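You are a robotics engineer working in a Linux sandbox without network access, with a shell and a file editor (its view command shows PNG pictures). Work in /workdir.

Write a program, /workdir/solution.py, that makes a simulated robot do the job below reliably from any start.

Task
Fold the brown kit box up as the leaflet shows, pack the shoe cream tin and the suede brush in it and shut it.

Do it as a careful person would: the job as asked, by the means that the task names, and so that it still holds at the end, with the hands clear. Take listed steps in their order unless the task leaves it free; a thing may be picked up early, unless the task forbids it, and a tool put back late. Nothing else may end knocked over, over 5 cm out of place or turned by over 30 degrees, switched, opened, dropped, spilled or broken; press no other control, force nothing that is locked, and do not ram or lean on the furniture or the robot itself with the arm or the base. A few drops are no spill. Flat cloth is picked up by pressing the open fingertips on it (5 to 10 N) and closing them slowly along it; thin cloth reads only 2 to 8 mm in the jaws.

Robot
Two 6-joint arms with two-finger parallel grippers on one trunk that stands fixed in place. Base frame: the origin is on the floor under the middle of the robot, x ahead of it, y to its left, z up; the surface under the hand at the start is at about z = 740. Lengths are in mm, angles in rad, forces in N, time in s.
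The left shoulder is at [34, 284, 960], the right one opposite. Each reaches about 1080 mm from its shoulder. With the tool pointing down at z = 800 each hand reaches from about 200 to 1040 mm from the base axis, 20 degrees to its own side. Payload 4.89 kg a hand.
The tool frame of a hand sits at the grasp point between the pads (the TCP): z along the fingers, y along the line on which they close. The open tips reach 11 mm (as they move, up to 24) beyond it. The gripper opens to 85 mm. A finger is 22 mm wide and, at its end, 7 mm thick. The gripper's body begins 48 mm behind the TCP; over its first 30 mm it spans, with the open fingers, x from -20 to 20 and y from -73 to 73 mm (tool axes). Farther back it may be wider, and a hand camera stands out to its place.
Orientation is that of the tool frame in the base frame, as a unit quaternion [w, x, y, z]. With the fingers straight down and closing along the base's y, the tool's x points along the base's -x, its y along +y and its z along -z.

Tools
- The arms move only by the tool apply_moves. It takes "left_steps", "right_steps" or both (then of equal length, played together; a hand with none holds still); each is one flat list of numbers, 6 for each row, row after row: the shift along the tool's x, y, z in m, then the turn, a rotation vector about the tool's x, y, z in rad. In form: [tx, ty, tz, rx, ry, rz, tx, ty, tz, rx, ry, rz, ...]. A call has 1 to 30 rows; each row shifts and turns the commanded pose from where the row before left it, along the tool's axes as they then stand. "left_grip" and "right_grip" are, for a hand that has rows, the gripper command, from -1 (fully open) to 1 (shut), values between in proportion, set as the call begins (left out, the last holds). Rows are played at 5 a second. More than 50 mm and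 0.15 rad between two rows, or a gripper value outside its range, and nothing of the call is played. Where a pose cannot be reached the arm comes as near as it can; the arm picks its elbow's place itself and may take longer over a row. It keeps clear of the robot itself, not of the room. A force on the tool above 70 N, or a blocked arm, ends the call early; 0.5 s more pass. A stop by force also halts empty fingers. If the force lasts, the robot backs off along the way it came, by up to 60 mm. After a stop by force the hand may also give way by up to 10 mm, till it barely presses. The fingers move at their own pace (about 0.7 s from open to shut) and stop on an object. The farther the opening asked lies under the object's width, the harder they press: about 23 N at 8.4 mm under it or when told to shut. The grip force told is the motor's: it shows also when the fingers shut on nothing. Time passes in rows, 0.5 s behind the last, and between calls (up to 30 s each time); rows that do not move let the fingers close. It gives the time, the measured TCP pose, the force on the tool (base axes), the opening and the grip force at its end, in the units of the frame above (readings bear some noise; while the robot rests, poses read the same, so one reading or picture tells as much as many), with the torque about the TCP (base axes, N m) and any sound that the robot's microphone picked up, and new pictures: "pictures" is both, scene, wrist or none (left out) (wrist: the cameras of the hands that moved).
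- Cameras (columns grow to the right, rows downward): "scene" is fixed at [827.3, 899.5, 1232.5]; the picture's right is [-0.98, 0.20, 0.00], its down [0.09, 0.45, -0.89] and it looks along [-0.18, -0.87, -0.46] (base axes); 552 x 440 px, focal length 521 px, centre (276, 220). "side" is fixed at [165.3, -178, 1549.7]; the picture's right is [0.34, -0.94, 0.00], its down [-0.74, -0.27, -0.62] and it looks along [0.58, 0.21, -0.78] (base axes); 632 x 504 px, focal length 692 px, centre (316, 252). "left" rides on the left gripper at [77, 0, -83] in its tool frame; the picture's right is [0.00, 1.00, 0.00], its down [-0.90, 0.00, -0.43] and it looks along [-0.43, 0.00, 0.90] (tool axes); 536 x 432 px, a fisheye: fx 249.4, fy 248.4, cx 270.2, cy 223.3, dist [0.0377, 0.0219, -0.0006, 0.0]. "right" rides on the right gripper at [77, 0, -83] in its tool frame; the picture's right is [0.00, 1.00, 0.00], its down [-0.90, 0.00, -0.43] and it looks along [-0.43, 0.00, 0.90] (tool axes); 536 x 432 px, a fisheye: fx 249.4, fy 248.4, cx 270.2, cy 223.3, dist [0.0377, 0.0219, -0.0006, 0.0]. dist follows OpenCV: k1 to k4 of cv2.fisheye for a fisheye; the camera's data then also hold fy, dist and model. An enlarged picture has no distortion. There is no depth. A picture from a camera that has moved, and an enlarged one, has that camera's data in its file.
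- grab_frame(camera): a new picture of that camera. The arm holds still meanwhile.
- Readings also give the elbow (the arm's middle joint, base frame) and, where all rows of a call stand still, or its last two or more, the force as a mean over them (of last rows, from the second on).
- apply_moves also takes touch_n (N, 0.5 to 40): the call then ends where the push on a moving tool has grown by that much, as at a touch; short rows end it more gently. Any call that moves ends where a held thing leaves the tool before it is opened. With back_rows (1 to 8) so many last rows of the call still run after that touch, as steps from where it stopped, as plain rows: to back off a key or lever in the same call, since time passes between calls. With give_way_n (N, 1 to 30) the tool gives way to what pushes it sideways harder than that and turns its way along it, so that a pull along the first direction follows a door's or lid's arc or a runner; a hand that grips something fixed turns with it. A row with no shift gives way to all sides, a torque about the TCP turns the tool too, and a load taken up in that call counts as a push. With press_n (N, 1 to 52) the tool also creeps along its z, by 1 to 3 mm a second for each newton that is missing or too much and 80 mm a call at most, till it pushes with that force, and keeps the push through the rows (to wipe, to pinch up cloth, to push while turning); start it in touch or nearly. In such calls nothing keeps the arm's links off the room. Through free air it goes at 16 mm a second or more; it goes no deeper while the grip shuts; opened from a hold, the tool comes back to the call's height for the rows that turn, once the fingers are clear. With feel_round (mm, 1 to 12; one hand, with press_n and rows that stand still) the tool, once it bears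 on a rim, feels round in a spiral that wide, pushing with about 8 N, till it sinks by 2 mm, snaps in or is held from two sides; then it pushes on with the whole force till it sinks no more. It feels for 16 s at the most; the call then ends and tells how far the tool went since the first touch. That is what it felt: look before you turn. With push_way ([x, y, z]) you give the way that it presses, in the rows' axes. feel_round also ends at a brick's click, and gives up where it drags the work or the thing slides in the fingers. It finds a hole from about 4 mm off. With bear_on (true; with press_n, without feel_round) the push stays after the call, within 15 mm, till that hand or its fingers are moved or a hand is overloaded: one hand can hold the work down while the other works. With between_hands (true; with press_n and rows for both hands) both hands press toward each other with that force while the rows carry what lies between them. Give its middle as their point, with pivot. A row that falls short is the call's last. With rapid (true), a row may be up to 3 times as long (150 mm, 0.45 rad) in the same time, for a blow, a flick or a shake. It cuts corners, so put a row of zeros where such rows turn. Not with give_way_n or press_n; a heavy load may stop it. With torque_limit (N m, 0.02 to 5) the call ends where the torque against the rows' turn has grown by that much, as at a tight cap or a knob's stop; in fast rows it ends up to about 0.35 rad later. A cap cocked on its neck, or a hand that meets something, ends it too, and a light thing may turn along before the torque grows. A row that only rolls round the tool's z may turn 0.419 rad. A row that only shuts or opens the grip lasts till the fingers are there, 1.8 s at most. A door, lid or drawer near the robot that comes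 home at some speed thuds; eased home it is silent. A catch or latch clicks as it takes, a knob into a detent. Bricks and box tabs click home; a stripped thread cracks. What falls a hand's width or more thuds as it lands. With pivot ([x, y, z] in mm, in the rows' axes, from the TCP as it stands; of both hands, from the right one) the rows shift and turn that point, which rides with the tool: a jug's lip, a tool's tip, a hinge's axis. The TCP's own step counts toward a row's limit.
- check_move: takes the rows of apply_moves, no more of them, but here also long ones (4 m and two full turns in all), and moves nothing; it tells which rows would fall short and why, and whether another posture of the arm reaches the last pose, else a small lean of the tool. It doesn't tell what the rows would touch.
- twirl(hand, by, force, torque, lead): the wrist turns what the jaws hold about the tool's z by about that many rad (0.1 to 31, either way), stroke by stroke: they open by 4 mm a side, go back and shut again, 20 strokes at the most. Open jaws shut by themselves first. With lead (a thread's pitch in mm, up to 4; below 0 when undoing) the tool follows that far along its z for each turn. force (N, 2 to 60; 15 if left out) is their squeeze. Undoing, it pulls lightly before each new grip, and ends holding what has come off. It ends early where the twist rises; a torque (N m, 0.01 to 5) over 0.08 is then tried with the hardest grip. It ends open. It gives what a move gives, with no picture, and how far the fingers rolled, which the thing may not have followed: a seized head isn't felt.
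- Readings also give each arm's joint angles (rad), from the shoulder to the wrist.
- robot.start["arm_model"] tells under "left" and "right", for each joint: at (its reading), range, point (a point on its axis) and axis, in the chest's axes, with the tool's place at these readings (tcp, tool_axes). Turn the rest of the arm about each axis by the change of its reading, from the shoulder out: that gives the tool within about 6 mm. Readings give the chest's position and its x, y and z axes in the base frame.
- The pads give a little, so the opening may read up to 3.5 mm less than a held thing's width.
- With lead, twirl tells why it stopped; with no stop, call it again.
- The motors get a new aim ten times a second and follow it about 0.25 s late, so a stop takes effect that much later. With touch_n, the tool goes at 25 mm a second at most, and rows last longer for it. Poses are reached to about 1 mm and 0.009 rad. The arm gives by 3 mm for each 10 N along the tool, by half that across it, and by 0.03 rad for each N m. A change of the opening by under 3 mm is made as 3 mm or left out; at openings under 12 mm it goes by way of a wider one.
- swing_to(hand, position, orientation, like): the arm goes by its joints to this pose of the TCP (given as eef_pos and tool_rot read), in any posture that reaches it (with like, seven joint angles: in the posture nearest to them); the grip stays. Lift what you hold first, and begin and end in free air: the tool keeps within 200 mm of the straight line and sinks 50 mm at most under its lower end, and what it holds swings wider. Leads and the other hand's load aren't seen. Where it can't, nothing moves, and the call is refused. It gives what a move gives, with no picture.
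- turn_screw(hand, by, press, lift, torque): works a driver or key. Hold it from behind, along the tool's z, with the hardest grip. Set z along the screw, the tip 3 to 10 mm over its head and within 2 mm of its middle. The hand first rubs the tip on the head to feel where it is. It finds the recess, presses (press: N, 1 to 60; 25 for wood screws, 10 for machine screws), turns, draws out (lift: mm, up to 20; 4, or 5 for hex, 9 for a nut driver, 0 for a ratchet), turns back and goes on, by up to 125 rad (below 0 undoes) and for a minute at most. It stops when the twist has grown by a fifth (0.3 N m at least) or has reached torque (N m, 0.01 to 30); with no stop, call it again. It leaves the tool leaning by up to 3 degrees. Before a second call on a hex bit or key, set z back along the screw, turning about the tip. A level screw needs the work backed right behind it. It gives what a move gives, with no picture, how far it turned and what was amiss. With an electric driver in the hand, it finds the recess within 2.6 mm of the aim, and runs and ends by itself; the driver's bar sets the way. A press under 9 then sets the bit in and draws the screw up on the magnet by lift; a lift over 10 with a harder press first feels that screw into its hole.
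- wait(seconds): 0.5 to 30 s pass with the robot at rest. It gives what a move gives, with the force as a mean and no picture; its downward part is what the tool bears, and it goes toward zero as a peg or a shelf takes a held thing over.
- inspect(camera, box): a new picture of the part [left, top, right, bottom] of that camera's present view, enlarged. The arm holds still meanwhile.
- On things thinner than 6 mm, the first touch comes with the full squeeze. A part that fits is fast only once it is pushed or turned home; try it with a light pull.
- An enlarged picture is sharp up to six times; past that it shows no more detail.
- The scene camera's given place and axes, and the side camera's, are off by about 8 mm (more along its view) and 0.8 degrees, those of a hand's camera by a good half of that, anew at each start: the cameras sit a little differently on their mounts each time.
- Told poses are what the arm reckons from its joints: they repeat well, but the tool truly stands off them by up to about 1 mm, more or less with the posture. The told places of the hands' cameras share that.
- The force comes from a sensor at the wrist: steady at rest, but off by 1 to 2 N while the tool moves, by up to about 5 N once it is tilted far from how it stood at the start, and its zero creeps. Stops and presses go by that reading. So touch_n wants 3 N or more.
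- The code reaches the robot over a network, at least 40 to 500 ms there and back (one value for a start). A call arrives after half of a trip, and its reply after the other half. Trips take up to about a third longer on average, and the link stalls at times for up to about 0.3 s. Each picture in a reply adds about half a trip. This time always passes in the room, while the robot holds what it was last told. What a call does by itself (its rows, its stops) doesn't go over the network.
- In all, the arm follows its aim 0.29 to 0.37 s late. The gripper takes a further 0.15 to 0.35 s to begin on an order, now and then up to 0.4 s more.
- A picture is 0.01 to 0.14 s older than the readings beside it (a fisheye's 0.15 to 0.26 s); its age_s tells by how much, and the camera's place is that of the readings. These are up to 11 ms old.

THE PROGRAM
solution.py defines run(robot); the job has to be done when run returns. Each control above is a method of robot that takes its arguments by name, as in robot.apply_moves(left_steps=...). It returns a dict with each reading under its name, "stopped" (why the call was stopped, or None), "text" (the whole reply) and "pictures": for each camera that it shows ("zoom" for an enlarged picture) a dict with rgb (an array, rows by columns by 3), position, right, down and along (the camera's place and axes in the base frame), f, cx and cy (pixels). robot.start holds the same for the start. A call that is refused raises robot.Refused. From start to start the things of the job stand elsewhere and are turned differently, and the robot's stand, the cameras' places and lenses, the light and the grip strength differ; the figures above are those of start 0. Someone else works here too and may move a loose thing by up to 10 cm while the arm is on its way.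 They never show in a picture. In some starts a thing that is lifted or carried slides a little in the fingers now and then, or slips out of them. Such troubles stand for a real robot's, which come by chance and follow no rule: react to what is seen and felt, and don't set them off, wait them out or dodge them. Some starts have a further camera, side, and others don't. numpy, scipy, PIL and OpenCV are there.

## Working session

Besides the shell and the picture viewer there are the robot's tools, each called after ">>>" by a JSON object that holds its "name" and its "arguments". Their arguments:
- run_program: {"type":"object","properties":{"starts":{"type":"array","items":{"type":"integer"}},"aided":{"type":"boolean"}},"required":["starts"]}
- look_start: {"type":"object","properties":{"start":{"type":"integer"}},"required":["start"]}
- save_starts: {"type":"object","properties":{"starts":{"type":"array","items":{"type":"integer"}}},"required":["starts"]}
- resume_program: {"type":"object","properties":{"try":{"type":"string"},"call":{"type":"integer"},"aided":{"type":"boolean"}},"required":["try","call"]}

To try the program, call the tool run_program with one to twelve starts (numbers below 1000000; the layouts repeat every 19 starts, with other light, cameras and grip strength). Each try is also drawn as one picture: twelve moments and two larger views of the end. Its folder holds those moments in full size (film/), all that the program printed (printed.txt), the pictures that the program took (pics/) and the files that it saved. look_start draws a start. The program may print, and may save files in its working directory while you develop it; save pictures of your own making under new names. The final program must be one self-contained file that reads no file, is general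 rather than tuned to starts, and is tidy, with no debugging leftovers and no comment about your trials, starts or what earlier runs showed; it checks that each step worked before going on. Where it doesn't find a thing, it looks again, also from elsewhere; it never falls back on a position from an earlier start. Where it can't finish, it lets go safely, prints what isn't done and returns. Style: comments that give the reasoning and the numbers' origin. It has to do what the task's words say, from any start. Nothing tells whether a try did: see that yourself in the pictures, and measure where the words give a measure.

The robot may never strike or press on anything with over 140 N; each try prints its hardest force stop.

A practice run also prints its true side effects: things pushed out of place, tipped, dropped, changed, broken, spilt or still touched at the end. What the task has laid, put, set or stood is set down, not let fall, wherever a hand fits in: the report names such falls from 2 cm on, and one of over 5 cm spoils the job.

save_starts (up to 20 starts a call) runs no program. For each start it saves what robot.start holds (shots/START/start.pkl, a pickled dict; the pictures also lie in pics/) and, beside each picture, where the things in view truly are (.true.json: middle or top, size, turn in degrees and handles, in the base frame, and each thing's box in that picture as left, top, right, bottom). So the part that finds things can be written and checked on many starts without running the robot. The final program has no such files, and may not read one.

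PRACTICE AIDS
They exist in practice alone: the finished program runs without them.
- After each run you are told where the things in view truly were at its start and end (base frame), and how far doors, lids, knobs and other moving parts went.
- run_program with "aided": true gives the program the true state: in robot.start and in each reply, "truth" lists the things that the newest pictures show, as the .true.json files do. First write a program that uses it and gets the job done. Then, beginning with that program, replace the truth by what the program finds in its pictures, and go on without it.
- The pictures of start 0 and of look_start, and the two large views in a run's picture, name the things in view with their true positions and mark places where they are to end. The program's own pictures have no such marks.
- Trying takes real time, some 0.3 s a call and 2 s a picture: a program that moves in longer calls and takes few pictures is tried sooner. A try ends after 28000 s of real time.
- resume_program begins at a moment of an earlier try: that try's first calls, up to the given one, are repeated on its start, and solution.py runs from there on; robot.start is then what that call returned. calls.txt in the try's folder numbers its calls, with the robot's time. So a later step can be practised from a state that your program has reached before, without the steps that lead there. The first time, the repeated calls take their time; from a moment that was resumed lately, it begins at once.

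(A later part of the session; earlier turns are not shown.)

```bash
mkdir -p /workdir/dev; cd /workdir; cat > dev/lib.py <<'EOF'
import numpy as np, json, pickle
from scipy.spatial.transform import Rotation as Rot
np.set_printoptions(precision=1, suppress=True, linewidth=200)
def unit(v): v=np.asarray(v,float); return v/np.linalg.norm(v)
def pose(R=np.eye(3),p=(0,0,0)):
    T=np.eye(4); T[:3,:3]=R; T[:3,3]=p; return T
def rot(axis,deg): return Rot.from_rotvec(unit(axis)*np.radians(deg)).as_matrix()
def inv(T): return pose(T[:3,:3].T,-T[:3,:3].T@T[:3,3])
def quat2R(q): return Rot.from_quat([q[1],q[2],q[3],q[0]]).as_matrix()
def R2quat(R): q=Rot.from_matrix(R).as_quat(); return [q[3],q[0],q[1],q[2]]
def axes(z,x):
    z=unit(z); x=unit(np.asarray(x,float)-np.dot(x,z)*z); return np.column_stack([x,np.cross(z,x),z])
def between(A,B,s):
    r=Rot.from_matrix(A[:3,:3].T@B[:3,:3]).as_rotvec()
    return pose(A[:3,:3]@Rot.from_rotvec(r*s).as_matrix(),A[:3,3]+(B[:3,3]-A[:3,3])*s)
def dist(A,B):
    return np.linalg.norm(A[:3,3]-B[:3,3]), Rot.from_matrix(A[:3,:3].T@B[:3,:3]).magnitude()
def row(A,B):
    D=inv(A)@B
    return list(D[:3,3]/1000)+list(Rot.from_matrix(D[:3,:3]).as_rotvec())
SHORT={'left side':'LS','right side':'RS','left front ear':'LFE','right front ear':'RFE','left back ear':'LBE','right back ear':'RBE','front wall':'FW','wall top':'WT','inner wall':'IW','back wall':'BW','lid':'LID','lid flap':'FLAP','left lid wing':'LW','right lid wing':'RW'}
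class Bot:
    def __init__(s,robot):
        s.r=robot; s.last=dict(robot.start); s.truth={}
        s.note(robot.start)
        s.cmd={h:s.at(h) for h in('left','right')}
        s.n=0
    def note(s,r):
        s.last.update(r)
        s.fresh=set()
        for t in r.get('truth') or []:
            s.truth[t['name']]=t; s.fresh.add(t['name'])
        return r
    def call(s,name,**k):
        s.n+=1
        return s.note(getattr(s.r,name)(**k))
    def at(s,h): return pose(quat2R(s.last[h+'_tool_rot']),s.last[h+'_eef_pos'])
    def force(s,h): return np.array(s.last[h+'_ft_force'])
    def box(s):
        T=s.truth; b=T['brown kit box']; a=np.radians(b['yaw'])
        return pose(rot([0,0,1],np.degrees(a)),[b['centre'][0],b['centre'][1],740])
    def angles(s):
        return ' '.join(f"{SHORT[n[14:]]}={t['now']:.0f}" for n,t in sorted(s.truth.items()) if 'now' in t and n in s.fresh)
    def show(s,tag='',cam='side'):
        s.call('grab_frame',camera=cam)
        b=s.truth['brown kit box']
        print(f'[{s.n}] {tag}:',s.angles(),'| box',b['centre'],b['yaw'],b['tilt'])
    def go(s,left=None,right=None,mm=45,rad=0.14,hold=0,**k):
        """left/right: a pose or list of poses (same length) in base frame"""
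        P={h:([p] if isinstance(p,np.ndarray) else list(p)) for h,p in(('left',left),('right',right)) if p is not None}
        cur={h:s.cmd[h] for h in P}; rows={h:[] for h in P}
        for i in range(len(next(iter(P.values())))):
            n=1
            for h in P:
                d,a=dist(cur[h],P[h][i]); n=max(n,int(np.ceil(d/mm-1e-6)),int(np.ceil(a/rad-1e-6)))
            for h in P:
                A=cur[h]
                for j in range(1,n+1):
                    B=between(A,P[h][i],j/n); rows[h].append(row(cur[h],B)); cur[h]=B
        for h in P: rows[h]+=[[0]*6]*hold
        N=len(next(iter(rows.values())))
        for i in range(0,N,30):
            r=s.call('apply_moves',**{h+'_steps':[float(x) for rw in rows[h][i:i+30] for x in rw] for h in P},**k)
            if r['stopped']: 
                break
        for h in P:
            s.cmd[h]=s.at(h) if (r['stopped'] or 'press_n' in k) else cur[h]
            d,a=dist(s.at(h),cur[h])
            if d>4 or a>0.04 or r['stopped']: print(f'   [{s.n}] {h} off {d:.1f}mm {a:.3f}rad stopped={r["stopped"]}', s.extra(r))
        return r
    def extra(s,r):
        return ' | '.join(l for l in r['text'].split('\n') if not l.startswith(('left_','right_','chest','time_s')))
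EOF
cat > solution.py <<'EOF'
import sys; sys.path.insert(0,'/workdir/dev')
from lib import *
def run(robot):
    b=Bot(robot); B=b.box()
    down=axes([0,0,-1],[0,-1,0])
    # camera looks along [-0.43,0,0.9] in tool: lean the tool so that it looks straight down
    Rt=down@rot([0,1,0],25.5)
    def campose(p): return B@pose(Rt,np.array(p)-Rt@np.array([77,0,-83]))
    for p in [(0,-60,330),(0,200,330)]:
        r=b.go(left=campose(p),left_grip=-1,hold=1)
        print(r['text'])
        b.call('grab_frame',camera='left')
        r=b.call('inspect',camera='left',box=[120,90,420,330])
    for bx in ([0,0,250,200],):
        b.call('inspect',camera='side',box=bx)
    r=b.go(right=b.cmd['right'],right_grip=1,hold=2)
    print(r['text'])
    b.call('inspect',camera='scene',box=[215,0,315,100])
    b.call('inspect',camera='side',box=[460,150,630,330])
EOF
```

```text
(no output)
```

>>> {"name": "run_program", "arguments": {"starts": [0], "aided": true}}

```text
start 0: the program ran to its end; ended at 11 s after 10 calls; force stops 0; side effects: none; picture: runs/003_start0/film.png
truly, at the start (base frame, mm): brown kit box middle [744.0, 85.0, 741.0], turned -39.0 degrees; shoe cream tin middle [503.0, -90.0, 750.0], turned -163.0 degrees; brown kit box inside top [746.0, 86.0, 743.0], turned -39.0 degrees; suede brush middle [561.0, -218.0, 752.0], turned -169.0 degrees; leaflet middle [879.0, -190.0, 873.0], turned -138.0 degrees; brown kit box inner wall middle [641.0, -43.0, 741.0], turned to -0.0 degrees (shut 90.0, open 0.0); brown kit box right front ear middle [771.0, -76.0, 741.0], turned to -0.0 degrees (shut 90.0, open 0.0); brown kit box wall top middle [659.0, -21.0, 741.0], turned to -0.0 degrees (shut 90.0, open 0.0); brown kit box left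 side middle [650.0, 162.0, 741.0], turned to 0.0 degrees (shut 90.0, open 0.0); brown kit box left front ear middle [582.0, 78.0, 741.0], turned to -0.0 degrees (shut 90.0, open 0.0); brown kit box front wall middle [677.0, 2.0, 741.0], turned to -0.0 degrees (shut 90.0, open 0.0); brown kit box left back ear middle [717.0, 245.0, 741.0], turned to 0.0 degrees (shut 90.0, open 0.0); brown kit box right side middle [839.0, 8.0, 741.0], turned to 0.0 degrees (shut 90.0, open 0.0); brown kit box back wall middle [812.0, 168.0, 741.0], turned to -0.0 degrees (shut 90.0, open 0.0); brown kit box left lid wing middle [792.0, 320.0, 741.0], turned to 0.0 degrees (shut 90.0, open 0.0)
truly, at the end (base frame, mm): brown kit box middle [744.0, 85.0, 741.0], turned -39.0 degrees; shoe cream tin middle [503.0, -90.0, 750.0], turned -163.0 degrees; brown kit box inside top [746.0, 86.0, 743.0], turned -39.0 degrees; suede brush middle [561.0, -218.0, 752.0], turned -169.0 degrees; brown kit box lid middle [877.0, 247.0, 741.0], turned to 0.0 degrees (shut 90.0, open 0.0); brown kit box lid flap middle [938.0, 323.0, 741.0], turned to 0.0 degrees (shut 90.0, open 0.0); brown kit box back wall middle [812.0, 168.0, 741.0], turned to -0.0 degrees (shut 90.0, open 0.0); brown kit box left lid wing middle [792.0, 320.0, 741.0], turned to 0.0 degrees (shut 90.0, open 0.0); brown kit box right lid wing middle [965.0, 179.0, 741.0], turned to 0.0 degrees (shut 90.0, open 0.0); brown kit box left back ear middle [717.0, 245.0, 741.0], turned to 0.0 degrees (shut 90.0, open 0.0); brown kit box right back ear middle [907.0, 91.0, 741.0], turned to 0.0 degrees (shut 90.0, open 0.0); leaflet middle [879.0, -190.0, 873.0], turned -138.0 degrees; brown kit box left side middle [650.0, 162.0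, 741.0], turned to 0.0 degrees (shut 90.0, open 0.0); brown kit box right side middle [839.0, 8.0, 741.0], turned to 0.0 degrees (shut 90.0, open 0.0); brown kit box inner wall middle [641.0, -43.0, 741.0], turned to -0.0 degrees (shut 90.0, open 0.0); brown kit box right front ear middle [771.0, -76.0, 741.0], turned to -0.0 degrees (shut 90.0, open 0.0)
truly, parts that move: brown kit box inner wall turns from 90 (shut) to 0 (open) degrees: -0 at the start, -0 to -0 on the way, -0 at the end; brown kit box right front ear turns from 90 (shut) to 0 (open) degrees: -0 at the start, -0 to -0 on the way, -0 at the end; brown kit box wall top turns from 90 (shut) to 0 (open) degrees: -0 at the start, -0 to -0 on the way, -0 at the end; brown kit box left side turns from 90 (shut) to 0 (open) degrees: 0 at the start, 0 to 0 on the way, 0 at the end; brown kit box left front ear turns from 90 (shut) to 0 (open) degrees: -0 at the start, -0 to -0 on the way, -0 at the end; brown kit box front wall turns from 90 (shut) to 0 (open) degrees: -0 at the start, -0 to -0 on the way, -0 at the end; brown kit box left back ear turns from 90 (shut) to 0 (open) degrees: 0 at the start, 0 to 0 on the way, 0 at the end; brown kit box right side turns from 90 (shut) to 0 (open) degrees: 0 at the start, 0 to 0 on the way, 0 at the end
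ght_tool_rot: [0.0, 0.001, 1.0, 0.0]
right_ft_force: [-0.2, 0.7, -0.8]
right_wrist_torque: [-0.08, -0.03, 0.0]
right_gripper_width: 85.1
right_grip_force: 0.0
right_joint angles: [0.005, 0.248, 0.0, 1.731, 1.979, 1.571, 0.007]
right_elbow: [164.0, -412.0, 1372.0]
left joints allow a turn about the tool's z of: [4.014, -1.92]
chest position: [0.2, -0.0, 960.0]
chest axes: [[1.0, -0.0001, 0.0001], [0.0001, 1.0, 0.0], [-0.0001, 0.0, 1.0]]
   [4] left off 22.8mm 0.009rad stopped=None left hand out of reach, approached as far as the arm can: row 6 (row 6: joint 3 at its end (1 is at the shoulder); short by 23.0 mm and 0.0 rad) | left joints allow a turn about the tool's z of: [3.84, -2.269]
time_s: 6.2
left_eef_pos: [875.3, 250.2, 962.2]
left_tool_rot: [-0.195, -0.419, 0.881, -0.096]
left_ft_force: [-0.2, -0.9, 0.5]
left_wrist_torque: [0.17, -0.04, -0.03]
left_gripper_width: 85.1
left_grip_force: 0.0
left_joint angles: [-0.051, 1.248, 0.0, 0.021, 0.97, 1.246, 0.789]
left_elbow: [463.0, 434.0, 1095.0]
left hand out of reach, approached as far as the arm can: row 6 (row 6: joint 3 at its end (1 is at the shoulder); short by 23.0 mm and 0.0 rad)
right_eef_pos: [623.5, -282.4, 974.6]
right_tool_rot: [0.0, 0.0, 1.0, 0.0]
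right_ft_force: [-0.7, 0.7, -0.5]
right_wrist_torque: [-0.08, -0.1, -0.01]
right_gripper_width: 85.1
right_grip_force: 0.1
right_joint angles: [0.007, 0.248, 0.0, 1.73, 1.979, 1.571, 0.007]
right_elbow: [165.1, -412.0, 1371.9]
left joints allow a turn about the tool's z of: [3.84, -2.269]
chest position: [0.1, -0.1, 960.0]
chest axes: [[1.0, 0.0001, 0.0001], [-0.0001, 1.0, 0.0001], [-0.0001, -0.0001, 1.0]]
time_s: 9.9
left_eef_pos: [874.9, 250.2, 961.6]
left_tool_rot: [-0.195, -0.419, 0.882, -0.095]
left_ft_force: [0.0, -0.5, 0.5]
left_mean force: [-0.16, -0.62, 0.66]
left_wrist_torque: [0.13, -0.03, -0.02]
left_gripper_width: 85.1
left_grip_force: 0.2
left_joint angles: [-0.051, 1.25, 0.0, 0.019, 0.969, 1.246, 0.787]
left_elbow: [462.9, 434.0, 1094.0]
right_eef_pos: [623.6, -282.5, 974.6]
right_tool_rot: [0.0, 0.001, 1.0, 0.0]
right_ft_force: [-0.7, 0.8, -0.4]
right_mean force: [-0.72, 0.77, -0.42]
right_wrist_torque: [-0.1, -0.1, -0.01]
right_gripper_width: 0.0
right_grip_force: 17.1
right_joint angles: [0.005, 0.248, 0.0, 1.73, 1.979, 1.571, 0.007]
right_elbow: [164.0, -411.9, 1371.9]
right joints allow a turn about the tool's z of: [2.967, -2.967]
chest position: [0.2, -0.0, 960.0]
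chest axes: [[1.0, 0.0, 0.0], [0.0, 1.0, 0.0], [0.0, 0.0, 1.0]]
```

```bash
cd /workdir; cat > dev/mont.py <<'EOF'
#!/usr/bin/env python3
"""mont.py out cols scale files..."""
import sys,os
from PIL import Image, ImageDraw
out,cols,sc=sys.argv[1],int(sys.argv[2]),float(sys.argv[3]); fs=sys.argv[4:]
ims=[Image.open(f).convert('RGB') for f in fs]
ims=[i.resize((int(i.width*sc),int(i.height*sc)),Image.LANCZOS) for i in ims]
w=max(i.width for i in ims); h=max(i.height for i in ims)
W=Image.new('RGB',(w*cols,h*((len(ims)+cols-1)//cols)))
for k,(i,f) in enumerate(zip(ims,fs)):
    ImageDraw.Draw(i).text((3,3),os.path.basename(f)[:-4],fill='red'); W.paste(i,(w*(k%cols),h*(k//cols)))
W.save(out)
EOF
chmod +x dev/mont.py; ls runs/003_start0/pics; dev/mont.py tmp/a.png 3 1 $(ls runs/003_start0/pics/*.png | grep -v 000_ | grep -v 005_left); cat runs/003_start0/pics/003_zoom.json
```

```text
000_left.json
000_left.png
000_right.json
000_right.png
000_scene.json
000_scene.png
000_side.json
000_side.png
002_left.json
002_left.png
003_zoom.json
003_zoom.png
006_left.json
006_left.png
007_zoom.json
007_zoom.png
008_zoom.json
008_zoom.png
010_zoom.json
010_zoom.png
011_zoom.json
011_zoom.png
{"position": [706.0, 39.1, 1069.9], "right": [-0.7764, 0.6302, -0.0034], "down": [0.6302, 0.7764, -0.0032], "along": [0.0006, -0.0045, -1.0], "f": 361.9, "cx": 268.2, "cy": 295.0, "age_s": 0.192}
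```

View /workdir/tmp/a.png

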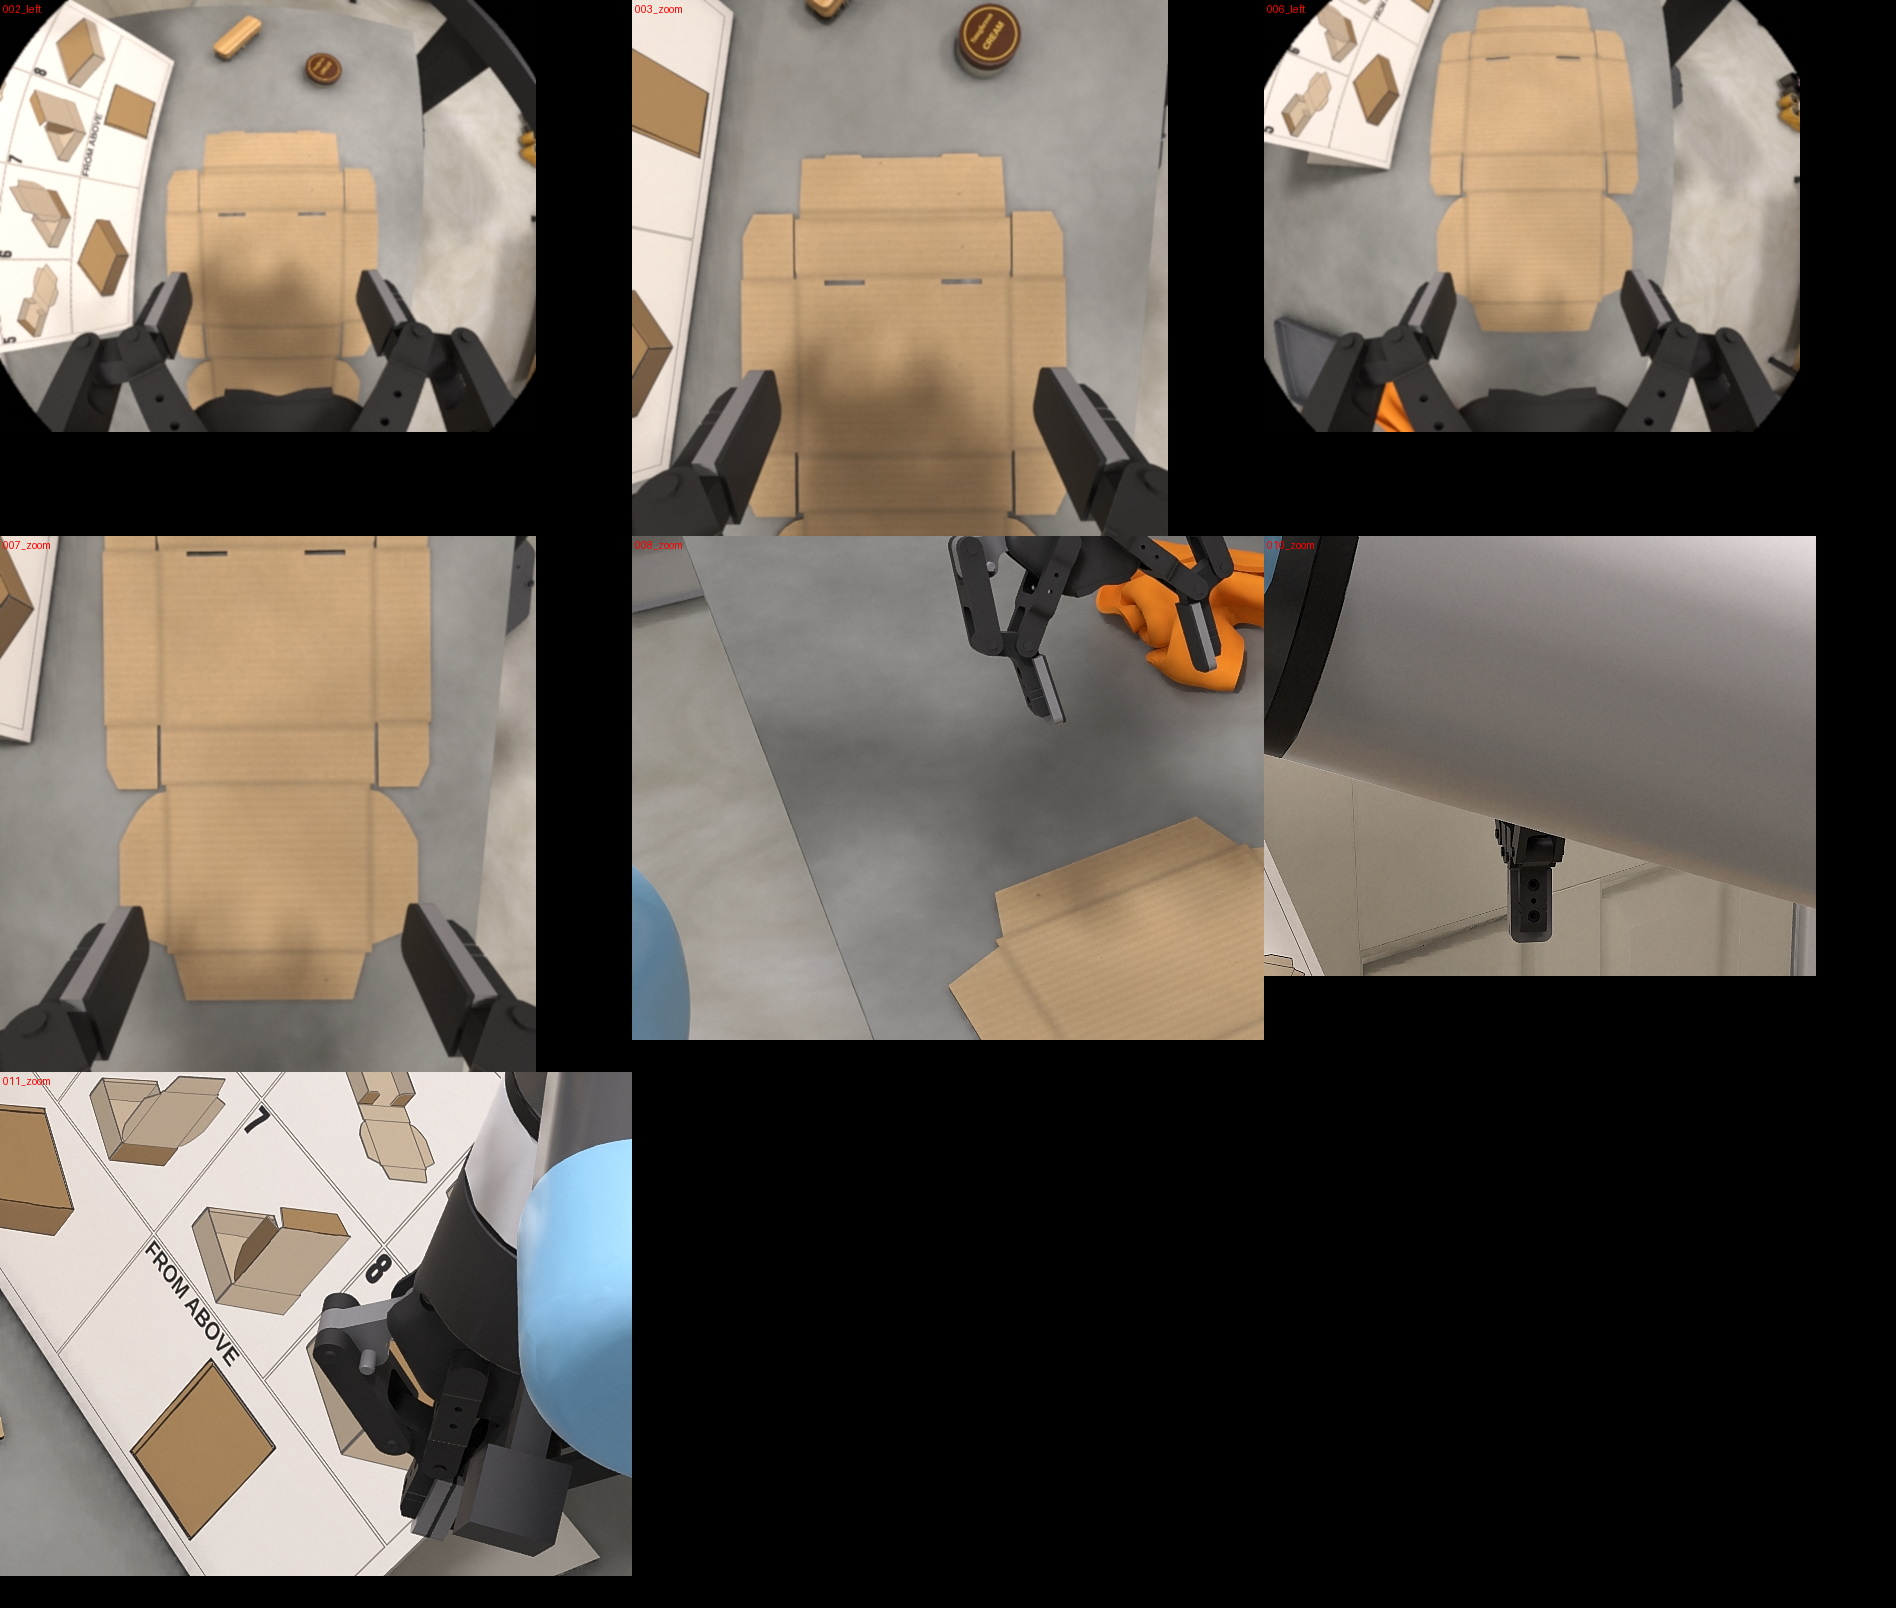

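```bash
cd /workdir; cat > tmp/rect.py <<'EOF'
import json,numpy as np,cv2,sys
sys.path.insert(0,'dev'); from lib import *
B=pose(rot([0,0,1],-39.2),[744.3,85,740])
def proj(c,P):
    d=P-np.array(c['position']); x=d@c['right']; y=d@c['down']; z=d@c['along']
    return c['cx']+c['f']*x/z, c['cy']+c.get('fy',c['f'])*y/z
S=4
for n,(y0,y1) in (('003',(-205,60)),('007',(20,345))):
    c=json.load(open(f'runs/003_start0/pics/{n}_zoom.json')); im=cv2.imread(f'runs/003_start0/pics/{n}_zoom.png')
    xs=np.arange(-165,165,1/S); ys=np.arange(y0,y1,1/S); X,Y=np.meshgrid(xs,ys)
    P=np.stack([X,Y,X*0+2.5],-1)@B[:3,:3].T+B[:3,3]
    u,v=proj(c,P); R=cv2.remap(im,u.astype('f4'),v.astype('f4'),cv2.INTER_CUBIC)
    lab=R.astype(float); m=(lab[...,2]-lab[...,0])/(lab.sum(-1)+1)
    mask=(m>0.085).astype('u1')
    cs,_=cv2.findContours(mask,cv2.RETR_LIST,cv2.CHAIN_APPROX_NONE)
    for k in cs:
        if cv2.contourArea(k)>300:
            p=cv2.approxPolyDP(k,3,True)[:,0]/S+[-165,y0]; print(n,np.round(p,1).tolist())
    cv2.imwrite(f'tmp/r{n}.png',R)
EOF
python3 tmp/rect.py
```

```text
003 [[-146.8, 39.5], [-147.0, 43.0], [-145.2, 44.2], [-145.2, 45.8], [-147.8, 46.0], [-147.5, 49.2], [-146.2, 49.2], [-145.0, 47.2], [-143.5, 47.8], [-144.8, 49.8], [-147.0, 50.5], [-146.0, 54.0], [-144.8, 50.8], [-142.0, 48.5], [-144.0, 46.5], [-143.5, 45.2], [-142.5, 45.8], [-142.8, 44.5], [-145.8, 43.8], [-145.0, 42.0], [-143.5, 42.2], [-143.5, 40.2], [-146.0, 41.2]]
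003 [[-134.5, 18.0], [-135.5, 19.5], [-136.0, 18.8], [-135.8, 19.8], [-136.5, 18.0], [-138.2, 19.5], [-136.2, 22.0], [-140.8, 29.0], [-139.2, 28.8], [-140.2, 30.8], [-138.5, 33.0], [-139.2, 35.0], [-140.8, 34.5], [-141.0, 36.0], [-139.0, 37.0], [-138.5, 38.8], [-141.5, 44.0], [-139.8, 46.2], [-140.0, 49.8], [-138.8, 47.5], [-137.0, 47.8], [-138.0, 49.0], [-136.8, 50.2], [-138.0, 51.5], [-137.0, 52.2], [-138.0, 54.8], [-136.2, 56.0], [-137.2, 57.2], [-136.5, 59.5], [-135.5, 57.0], [-136.5, 54.0], [-134.5, 52.8], [-135.5, 51.8], [-134.2, 50.2], [-135.0, 49.8], [-132.0, 49.5], [-135.2, 46.5], [-134.5, 44.8], [-133.2, 45.0], [-134.8, 43.2], [-137.0, 43.0], [-137.5, 44.5], [-139.0, 43.2], [-140.0, 44.2], [-139.8, 42.2], [-137.8, 40.2], [-135.8, 41.5], [-135.0, 40.0], [-133.5, 41.0], [-133.5, 42.8], [-132.0, 43.0], [-131.8, 45.5], [-133.0, 46.8], [-132.2, 47.5], [-130.0, 46.2], [-128.8, 47.0], [-129.2, 47.8], [-127.5, 46.2], [-131.0, 45.5], [-130.0, 44.2], [-130.8, 42.2], [-129.0, 40.8], [-131.0, 41.0], [-132.0, 39.8], [-133.8, 40.5], [-132.8, 38.8], [-134.5, 39.2], [-135.0, 38.2], [-132.8, 35.2], [-132.2, 30.8], [-135.5, 30.2], [-135.8, 31.8], [-137.5, 30.2], [-139.0, 31.0], [-139.2, 29.8], [-137.8, 28.8], [-139.2, 27.5], [-138.2, 25.8], [-137.0, 27.0], [-136.8, 24.8], [-133.5, 27.2], [-133.5, 24.0], [-134.8, 23.2], [-135.8, 25.2], [-136.5, 24.8], [-135.2, 23.0], [-136.5, 21.0], [-134.0, 21.2], [-131.0, 19.8], [-130.8, 22.2], [-132.8, 22.5], [-131.2, 23.0], [-129.0, 20.8], [-129.2, 18.8], [-133.0, 20.0]]
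003 [[34.0, -73.2], [36.0, -74.2], [67.5, -73.2], [68.0, -71.5], [65.8, -70.2], [35.8, -70.5]]
003 [[-72.0, -74.2], [-70.5, -75.8], [-38.8, -75.2], [-37.0, -72.8], [-38.8, -71.2], [-70.8, -71.8]]
003 [[-90.0, -186.0], [-94.5, -133.8], [-98.0, -132.2], [-99.8, -136.0], [-101.5, -137.0], [-135.2, -137.0], [-144.2, -121.5], [-146.0, -116.5], [-146.5, -80.2], [-148.2, -77.0], [-149.5, 2.0], [-147.0, 4.0], [-135.5, 4.0], [-128.0, 7.5], [-129.5, 9.8], [-129.0, 10.8], [-127.5, 10.5], [-128.2, 13.2], [-130.2, 14.5], [-129.2, 12.8], [-131.8, 9.8], [-133.8, 15.2], [-126.2, 15.8], [-128.2, 16.8], [-126.2, 17.5], [-128.2, 20.0], [-125.0, 21.2], [-125.0, 23.8], [-127.2, 25.0], [-124.2, 25.2], [-124.8, 27.5], [-123.8, 29.5], [-124.0, 31.5], [-126.8, 33.2], [-122.8, 33.5], [-123.5, 34.8], [-122.5, 35.5], [-123.0, 38.0], [-122.0, 42.2], [-123.2, 43.2], [-122.5, 46.5], [-123.5, 47.0], [-124.8, 44.8], [-126.5, 47.0], [-123.5, 47.0], [-123.2, 50.8], [-126.0, 52.2], [-130.2, 50.2], [-132.5, 53.5], [-131.2, 55.0], [-131.0, 53.0], [-128.0, 50.8], [-127.0, 51.8], [-128.0, 54.8], [-125.5, 53.2], [-125.0, 54.8], [-128.2, 58.0], [-129.5, 55.0], [-128.2, 53.0], [-129.5, 53.2], [-130.0, 55.8], [-133.0, 58.5], [-134.8, 57.2], [-135.5, 58.2], [-133.5, 59.8], [-130.0, 59.8], [-129.5, 58.2], [-127.8, 58.2], [-127.2, 59.8], [113.5, 59.8], [111.5, 54.5], [110.2, 44.5], [115.2, 15.8], [117.5, 13.8], [116.5, 13.0], [116.8, 11.0], [124.8, 7.2], [132.0, 7.2], [137.8, 8.2], [142.8, 14.2], [144.5, 13.2], [145.2, -73.2], [143.5, -77.0], [144.0, -112.8], [135.0, -132.5], [130.5, -134.5], [100.5, -134.8], [97.8, -133.5], [96.0, -130.0], [93.0, -131.2], [90.5, -181.8], [88.0, -184.8], [71.8, -185.0], [67.8, -187.8], [39.5, -188.5], [32.8, -185.5], [-33.2, -186.2], [-39.2, -189.5], [-59.8, -189.8], [-67.5, -189.5],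 [-71.8, -186.8]]
007 [[-141.2, 288.8], [-140.0, 288.8], [-136.8, 292.8], [-136.5, 295.8], [-137.8, 295.5], [-138.2, 298.0], [-139.5, 297.0], [-140.0, 299.8], [-140.5, 298.5], [-141.5, 299.0], [-140.8, 297.2], [-142.2, 296.0], [-141.2, 294.8], [-139.0, 295.2], [-137.8, 293.5], [-138.8, 293.2], [-139.0, 295.0], [-140.0, 294.5], [-139.8, 291.8], [-141.2, 290.5], [-140.2, 289.5]]
007 [[-154.2, 289.2], [-151.8, 286.8], [-150.2, 287.5], [-152.2, 289.5], [-150.2, 288.5], [-148.5, 289.5], [-148.5, 287.8], [-147.0, 288.8], [-149.0, 291.8], [-151.2, 290.2], [-153.8, 292.0]]
007 [[-138.5, 272.0], [-137.5, 273.5], [-135.5, 271.5], [-135.0, 273.5], [-133.8, 273.5], [-135.5, 275.5], [-136.2, 274.2], [-138.8, 275.0], [-135.5, 275.5], [-135.2, 279.0], [-132.0, 279.0], [-134.2, 280.0], [-132.8, 281.5], [-132.0, 279.5], [-130.5, 281.8], [-132.5, 284.5], [-133.5, 282.8], [-136.0, 282.2], [-136.0, 279.0], [-137.0, 283.5], [-140.2, 282.5], [-140.5, 279.8], [-140.0, 280.5], [-139.5, 279.5], [-141.5, 278.8], [-140.5, 276.5], [-141.5, 274.8], [-141.0, 273.8], [-139.5, 275.2]]
007 [[-98.8, 82.8], [-97.2, 85.0], [-98.0, 100.2], [-99.2, 104.2], [-99.8, 84.2]]
007 [[-147.5, 20.0], [-148.2, 75.0], [-146.2, 83.2], [-146.2, 118.8], [-138.0, 135.8], [-135.5, 137.8], [-101.5, 138.0], [-100.2, 135.8], [-98.8, 105.0], [-98.8, 132.2], [-94.8, 137.5], [-96.2, 140.0], [-102.0, 141.2], [-109.8, 146.2], [-117.8, 154.2], [-126.5, 166.2], [-136.5, 184.8], [-137.5, 192.0], [-138.0, 240.5], [-136.8, 244.0], [-133.8, 245.0], [-133.8, 246.8], [-137.0, 251.0], [-137.2, 253.8], [-139.8, 255.2], [-140.0, 260.0], [-141.8, 262.0], [-140.0, 264.2], [-141.2, 265.5], [-140.0, 267.2], [-141.2, 268.8], [-140.2, 273.2], [-141.5, 273.8], [-143.2, 270.8], [-144.2, 272.5], [-144.8, 271.2], [-146.8, 271.2], [-146.5, 269.8], [-143.5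, 269.8], [-145.8, 267.8], [-145.2, 267.0], [-143.0, 268.2], [-143.0, 270.0], [-142.2, 269.2], [-143.0, 265.5], [-142.0, 265.2], [-142.0, 263.5], [-143.2, 264.8], [-144.0, 263.5], [-146.0, 267.2], [-145.5, 268.8], [-147.5, 268.5], [-147.5, 270.5], [-149.5, 271.5], [-148.2, 272.0], [-150.0, 272.8], [-149.0, 274.2], [-149.2, 276.0], [-150.2, 276.0], [-150.0, 279.2], [-151.2, 280.2], [-153.2, 279.0], [-153.2, 280.5], [-152.0, 281.0], [-152.8, 282.2], [-157.0, 283.2], [-156.2, 285.0], [-154.5, 283.2], [-153.2, 284.0], [-157.2, 288.0], [-154.5, 289.8], [-155.0, 291.5], [-158.5, 289.5], [-158.2, 291.0], [-156.8, 291.0], [-156.2, 292.2], [-157.5, 292.8], [-160.5, 291.2], [-161.0, 293.0], [-159.5, 293.0], [-159.8, 294.0], [-157.8, 293.2], [-157.2, 295.0], [-155.8, 294.0], [-155.5, 295.2], [-156.0, 292.5], [-153.2, 292.8], [-151.0, 294.8], [-151.2, 297.0], [-150.2, 294.0], [-147.8, 293.8], [-149.0, 291.8], [-147.2, 292.5], [-146.5, 291.2], [-144.5, 293.5], [-145.5, 294.5], [-146.5, 293.2], [-147.0, 294.0], [-145.8, 295.5], [-146.8, 297.2], [-145.5, 295.8], [-143.8, 297.2], [-145.0, 299.0], [-143.0, 300.0], [-144.0, 301.5], [-147.0, 301.0], [-143.0, 303.2], [-140.8, 301.2], [-140.5, 302.5], [-138.2, 303.2], [-138.8, 300.8], [-137.8, 300.0], [-139.0, 298.8], [-137.0, 297.8], [-136.5, 299.8], [-135.2, 298.2], [-137.0, 296.2], [-136.0, 295.8], [-135.0, 297.2], [-133.5, 294.0], [-135.2, 294.0], [-134.5, 292.5], [-137.0, 291.2], [-135.0, 288.2], [-133.5, 288.5], [-135.0, 288.0], [-133.8, 286.8], [-132.2, 288.0], [-131.5, 292.5], [-132.8, 293.2], [-131.2, 295.0], [-133.0, 296.8], [-128.8, 297.5], [-128.8, 295.2], [-127.8, 294.8], [-131.5, 294.5], [-129.0, 293.5], [-127.8, 290.8], [-125.8, 290.8], [-126.5, 287.2], [-125.0, 286.5], [-124.8, 284.0], [-129.0, 283.0], [-126.0, 282.2], [-127.0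, 280.2], [-126.0, 277.5], [-127.5, 275.2], [-126.0, 274.2], [-126.2, 272.8], [-125.0, 272.5], [-126.8, 271.8], [-127.5, 272.8], [-128.5, 271.8], [-122.0, 269.2], [-99.0, 278.5], [-96.8, 280.5], [-96.0, 285.8], [-90.8, 288.8], [-81.0, 326.2], [-78.2, 329.5], [63.5, 331.8], [70.8, 331.0], [75.5, 319.2], [82.8, 291.5], [88.5, 288.2], [91.2, 281.2], [105.2, 276.8], [106.5, 279.0], [106.2, 286.2], [108.0, 286.0], [110.0, 288.2], [110.8, 286.5], [112.2, 287.8], [112.5, 286.5], [107.0, 281.0], [110.0, 280.0], [110.0, 282.8], [113.2, 283.8], [113.2, 282.8], [110.2, 282.5], [111.5, 281.2], [111.5, 278.8], [114.0, 279.0], [113.2, 277.5], [111.2, 277.2], [113.2, 274.2], [113.5, 275.5], [116.8, 276.0], [115.8, 277.5], [116.5, 278.2], [117.5, 277.2], [117.8, 279.0], [118.8, 278.8], [117.0, 274.0], [115.2, 274.0], [114.5, 272.0], [116.5, 270.0], [118.8, 271.5], [119.0, 273.2], [117.8, 273.8], [120.0, 275.5], [121.0, 271.5], [122.0, 271.2], [123.8, 273.0], [121.5, 275.5], [124.2, 275.5], [124.2, 274.5], [126.2, 276.0], [126.2, 277.5], [128.8, 277.2], [126.5, 277.0], [128.8, 275.0], [127.0, 274.5], [127.8, 273.0], [126.8, 273.5], [126.0, 272.2], [127.2, 271.0], [124.0, 268.2], [125.8, 267.8], [124.2, 264.2], [122.5, 265.0], [123.2, 267.0], [122.2, 270.0], [118.0, 269.2], [118.8, 266.5], [117.0, 265.0], [118.8, 262.5], [117.5, 260.5], [120.5, 261.0], [119.5, 259.5], [120.8, 258.8], [117.8, 259.2], [119.8, 256.8], [119.2, 255.5], [117.5, 255.2], [118.0, 253.8], [116.5, 252.8], [117.2, 251.0], [116.0, 250.0], [117.2, 248.0], [121.0, 246.2], [130.2, 246.0], [131.5, 244.2], [131.8, 189.5], [123.8, 172.8], [113.8, 157.2], [106.5, 149.5], [99.5, 144.5], [91.8, 142.2], [90.8, 139.0], [94.0, 136.8], [95.8, 133.8], [96.5, 138.8], [98.0, 140.8], [131.5, 141.0], [134.5, 138.5], [142.2, 123.2], [143.5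, 119.0], [143.8, 86.0], [145.5, 82.5], [146.8, 20.0]]
```

```bash
cd /workdir
cat >> dev/lib.py <<'EOF'
import builtins
_log=None
def print(*a):
    global _log
    if _log is None: _log=open('log.txt','w')
    builtins.print(*a,file=_log,flush=True)
TIP=24.
def tip(R,p): return pose(R,np.array(p,float)-R[:,2]*TIP)
EOF
cat > solution.py <<'EOF'
import sys; sys.path.insert(0,'/workdir/dev')
from lib import *
def run(robot):
    b=Bot(robot); B=b.box()
    def st(tag):
        print(tag,'L',(inv(B)@b.at('left')@[0,0,TIP,1])[:3],B[:3,:3].T@b.force('left'),'R',(inv(B)@b.at('right')@[0,0,TIP,1])[:3],B[:3,:3].T@b.force('right'),b.angles())
    RR=axes([0,0.35,-1],[0,-1,0])
    RL=axes([0,0,-1],[0,-1,0])
    b.go(right=B@tip(RR,(20,-30,150)),left=B@tip(RL,(-160,10,150)),left_grip=1,right_grip=1)
    b.go(right=B@tip(RR,(20,-30,15)),left=B@tip(RL,(-160,10,10)),hold=1); st('pre')
    r=b.go(right=B@tip(RR,(20,-30,-3)),touch_n=4,mm=3); st('touchR'); print(r['text'])
    r=b.go(right=b.cmd['right'],press_n=20,bear_on=True,hold=5,push_way=list(RR.T@[0,0,-1])); st('pressR'); print(b.extra(r))
    r=b.go(left=B@tip(RL,(-160,10,-5)),touch_n=4,mm=2); st('touchL')
    b.call('wait',seconds=0.5); st('wait')
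    z0=(inv(B)@b.at('left')@[0,0,TIP,1])[2]
    b.cmd['left']=b.at('left')
    b.go(left=B@tip(RL,(-160,10,z0+1)),hold=2); st('up1')
    for x in (-157,-156,-155,-154,-153,-152):
        b.go(left=B@tip(RL,(x,10,z0+1)),hold=2); st(f'x{x}')
    b.show('pushed')
    for a in (3,6,10,15,20,30):
        t=np.radians(a)
        b.go(left=B@tip(RL,(-152+51*(1-np.cos(t)),10,z0+1+51*np.sin(t))),hold=2); st(f'a{a}')
    b.show('lifted')
    b.call('inspect',camera='scene',box=[200,180,360,320])
EOF
```

```text
(no output)
```

>>> {"name": "run_program", "arguments": {"starts": [0], "aided": true}}

```text
start 0: the program ran to its end; ended at 32 s after 22 calls; force stops 0; side effects: kit box is still touched; picture: runs/004_start0/film.png
truly, at the start (base frame, mm): brown kit box middle [744.0, 85.0, 741.0], turned -39.0 degrees; shoe cream tin middle [503.0, -90.0, 750.0], turned -163.0 degrees; brown kit box inside top [746.0, 86.0, 743.0], turned -39.0 degrees; suede brush middle [561.0, -218.0, 752.0], turned -169.0 degrees; leaflet middle [879.0, -190.0, 873.0], turned -138.0 degrees; brown kit box inner wall middle [641.0, -43.0, 741.0], turned to -0.0 degrees (shut 90.0, open 0.0); brown kit box right front ear middle [771.0, -76.0, 741.0], turned to -0.0 degrees (shut 90.0, open 0.0); brown kit box wall top middle [659.0, -21.0, 741.0], turned to -0.0 degrees (shut 90.0, open 0.0); brown kit box left side middle [650.0, 162.0, 741.0], turned to 0.0 degrees (shut 90.0, open 0.0); brown kit box left front ear middle [582.0, 78.0, 741.0], turned to -0.0 degrees (shut 90.0, open 0.0); brown kit box front wall middle [677.0, 2.0, 741.0], turned to -0.0 degrees (shut 90.0, open 0.0); brown kit box left back ear middle [717.0, 245.0, 741.0], turned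 to 0.0 degrees (shut 90.0, open 0.0); brown kit box right side middle [839.0, 8.0, 741.0], turned to 0.0 degrees (shut 90.0, open 0.0); brown kit box back wall middle [812.0, 168.0, 741.0], turned to -0.0 degrees (shut 90.0, open 0.0); brown kit box left lid wing middle [792.0, 320.0, 741.0], turned to 0.0 degrees (shut 90.0, open 0.0)
truly, at the end (base frame, mm): brown kit box middle [745.0, 85.0, 741.0], turned -39.0 degrees; shoe cream tin middle [503.0, -90.0, 750.0], turned -163.0 degrees; brown kit box inside top [746.0, 86.0, 743.0], turned -39.0 degrees; suede brush middle [561.0, -218.0, 752.0], turned -169.0 degrees; brown kit box left side middle [650.0, 162.0, 741.0], turned to 0.0 degrees (shut 90.0, open 0.0); brown kit box front wall middle [677.0, 2.0, 741.0], turned to 0.0 degrees (shut 90.0, open 0.0); brown kit box wall top middle [659.0, -21.0, 742.0], turned to -0.0 degrees (shut 90.0, open 0.0); brown kit box left back ear middle [717.0, 245.0, 742.0], turned to 0.0 degrees (shut 90.0, open 0.0); brown kit box right side middle [840.0, 8.0, 741.0], turned to 0.0 degrees (shut 90.0, open 0.0); brown kit box right front ear middle [772.0, -75.0, 742.0], turned to 0.0 degrees (shut 90.0, open 0.0); brown kit box left front ear middle [582.0, 78.0, 742.0], turned to 0.0 degrees (shut 90.0, open 0.0); brown kit box inner wall middle [641.0, -43.0, 742.0], turned to -0.0 degrees (shut 90.0, open 0.0); brown kit box back wall middle [812.0, 168.0, 741.0], turned to 0.0 degrees (shut 90.0, open 0.0); brown kit box right back ear middle [907.0, 91.0, 741.0], turned to 0.0 degrees (shut 90.0, open 0.0); brown kit box left lid wing middle [792.0, 320.0, 742.0], turned to -0.0 degrees (shut 90.0, open 0.0); brown kit box lid middle [877.0, 247.0, 742.0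], turned to -0.0 degrees (shut 90.0, open 0.0)
truly, parts that move: brown kit box inner wall turns from 90 (shut) to 0 (open) degrees: -0 at the start, -0 to -0 on the way, -0 at the end; brown kit box right front ear turns from 90 (shut) to 0 (open) degrees: -0 at the start, -0 to -0 on the way, 0 at the end; brown kit box wall top turns from 90 (shut) to 0 (open) degrees: -0 at the start, -0 to -0 on the way, -0 at the end; brown kit box left side turns from 90 (shut) to 0 (open) degrees: 0 at the start, 0 to 0 on the way, 0 at the end; brown kit box left front ear turns from 90 (shut) to 0 (open) degrees: -0 at the start, -0 to -0 on the way, 0 at the end; brown kit box front wall turns from 90 (shut) to 0 (open) degrees: -0 at the start, -0 to -0 on the way, 0 at the end; brown kit box left back ear turns from 90 (shut) to 0 (open) degrees: 0 at the start, 0 to 0 on the way, 0 at the end; brown kit box right side turns from 90 (shut) to 0 (open) degrees: 0 at the start, 0 to 0 on the way, 0 at the end
```

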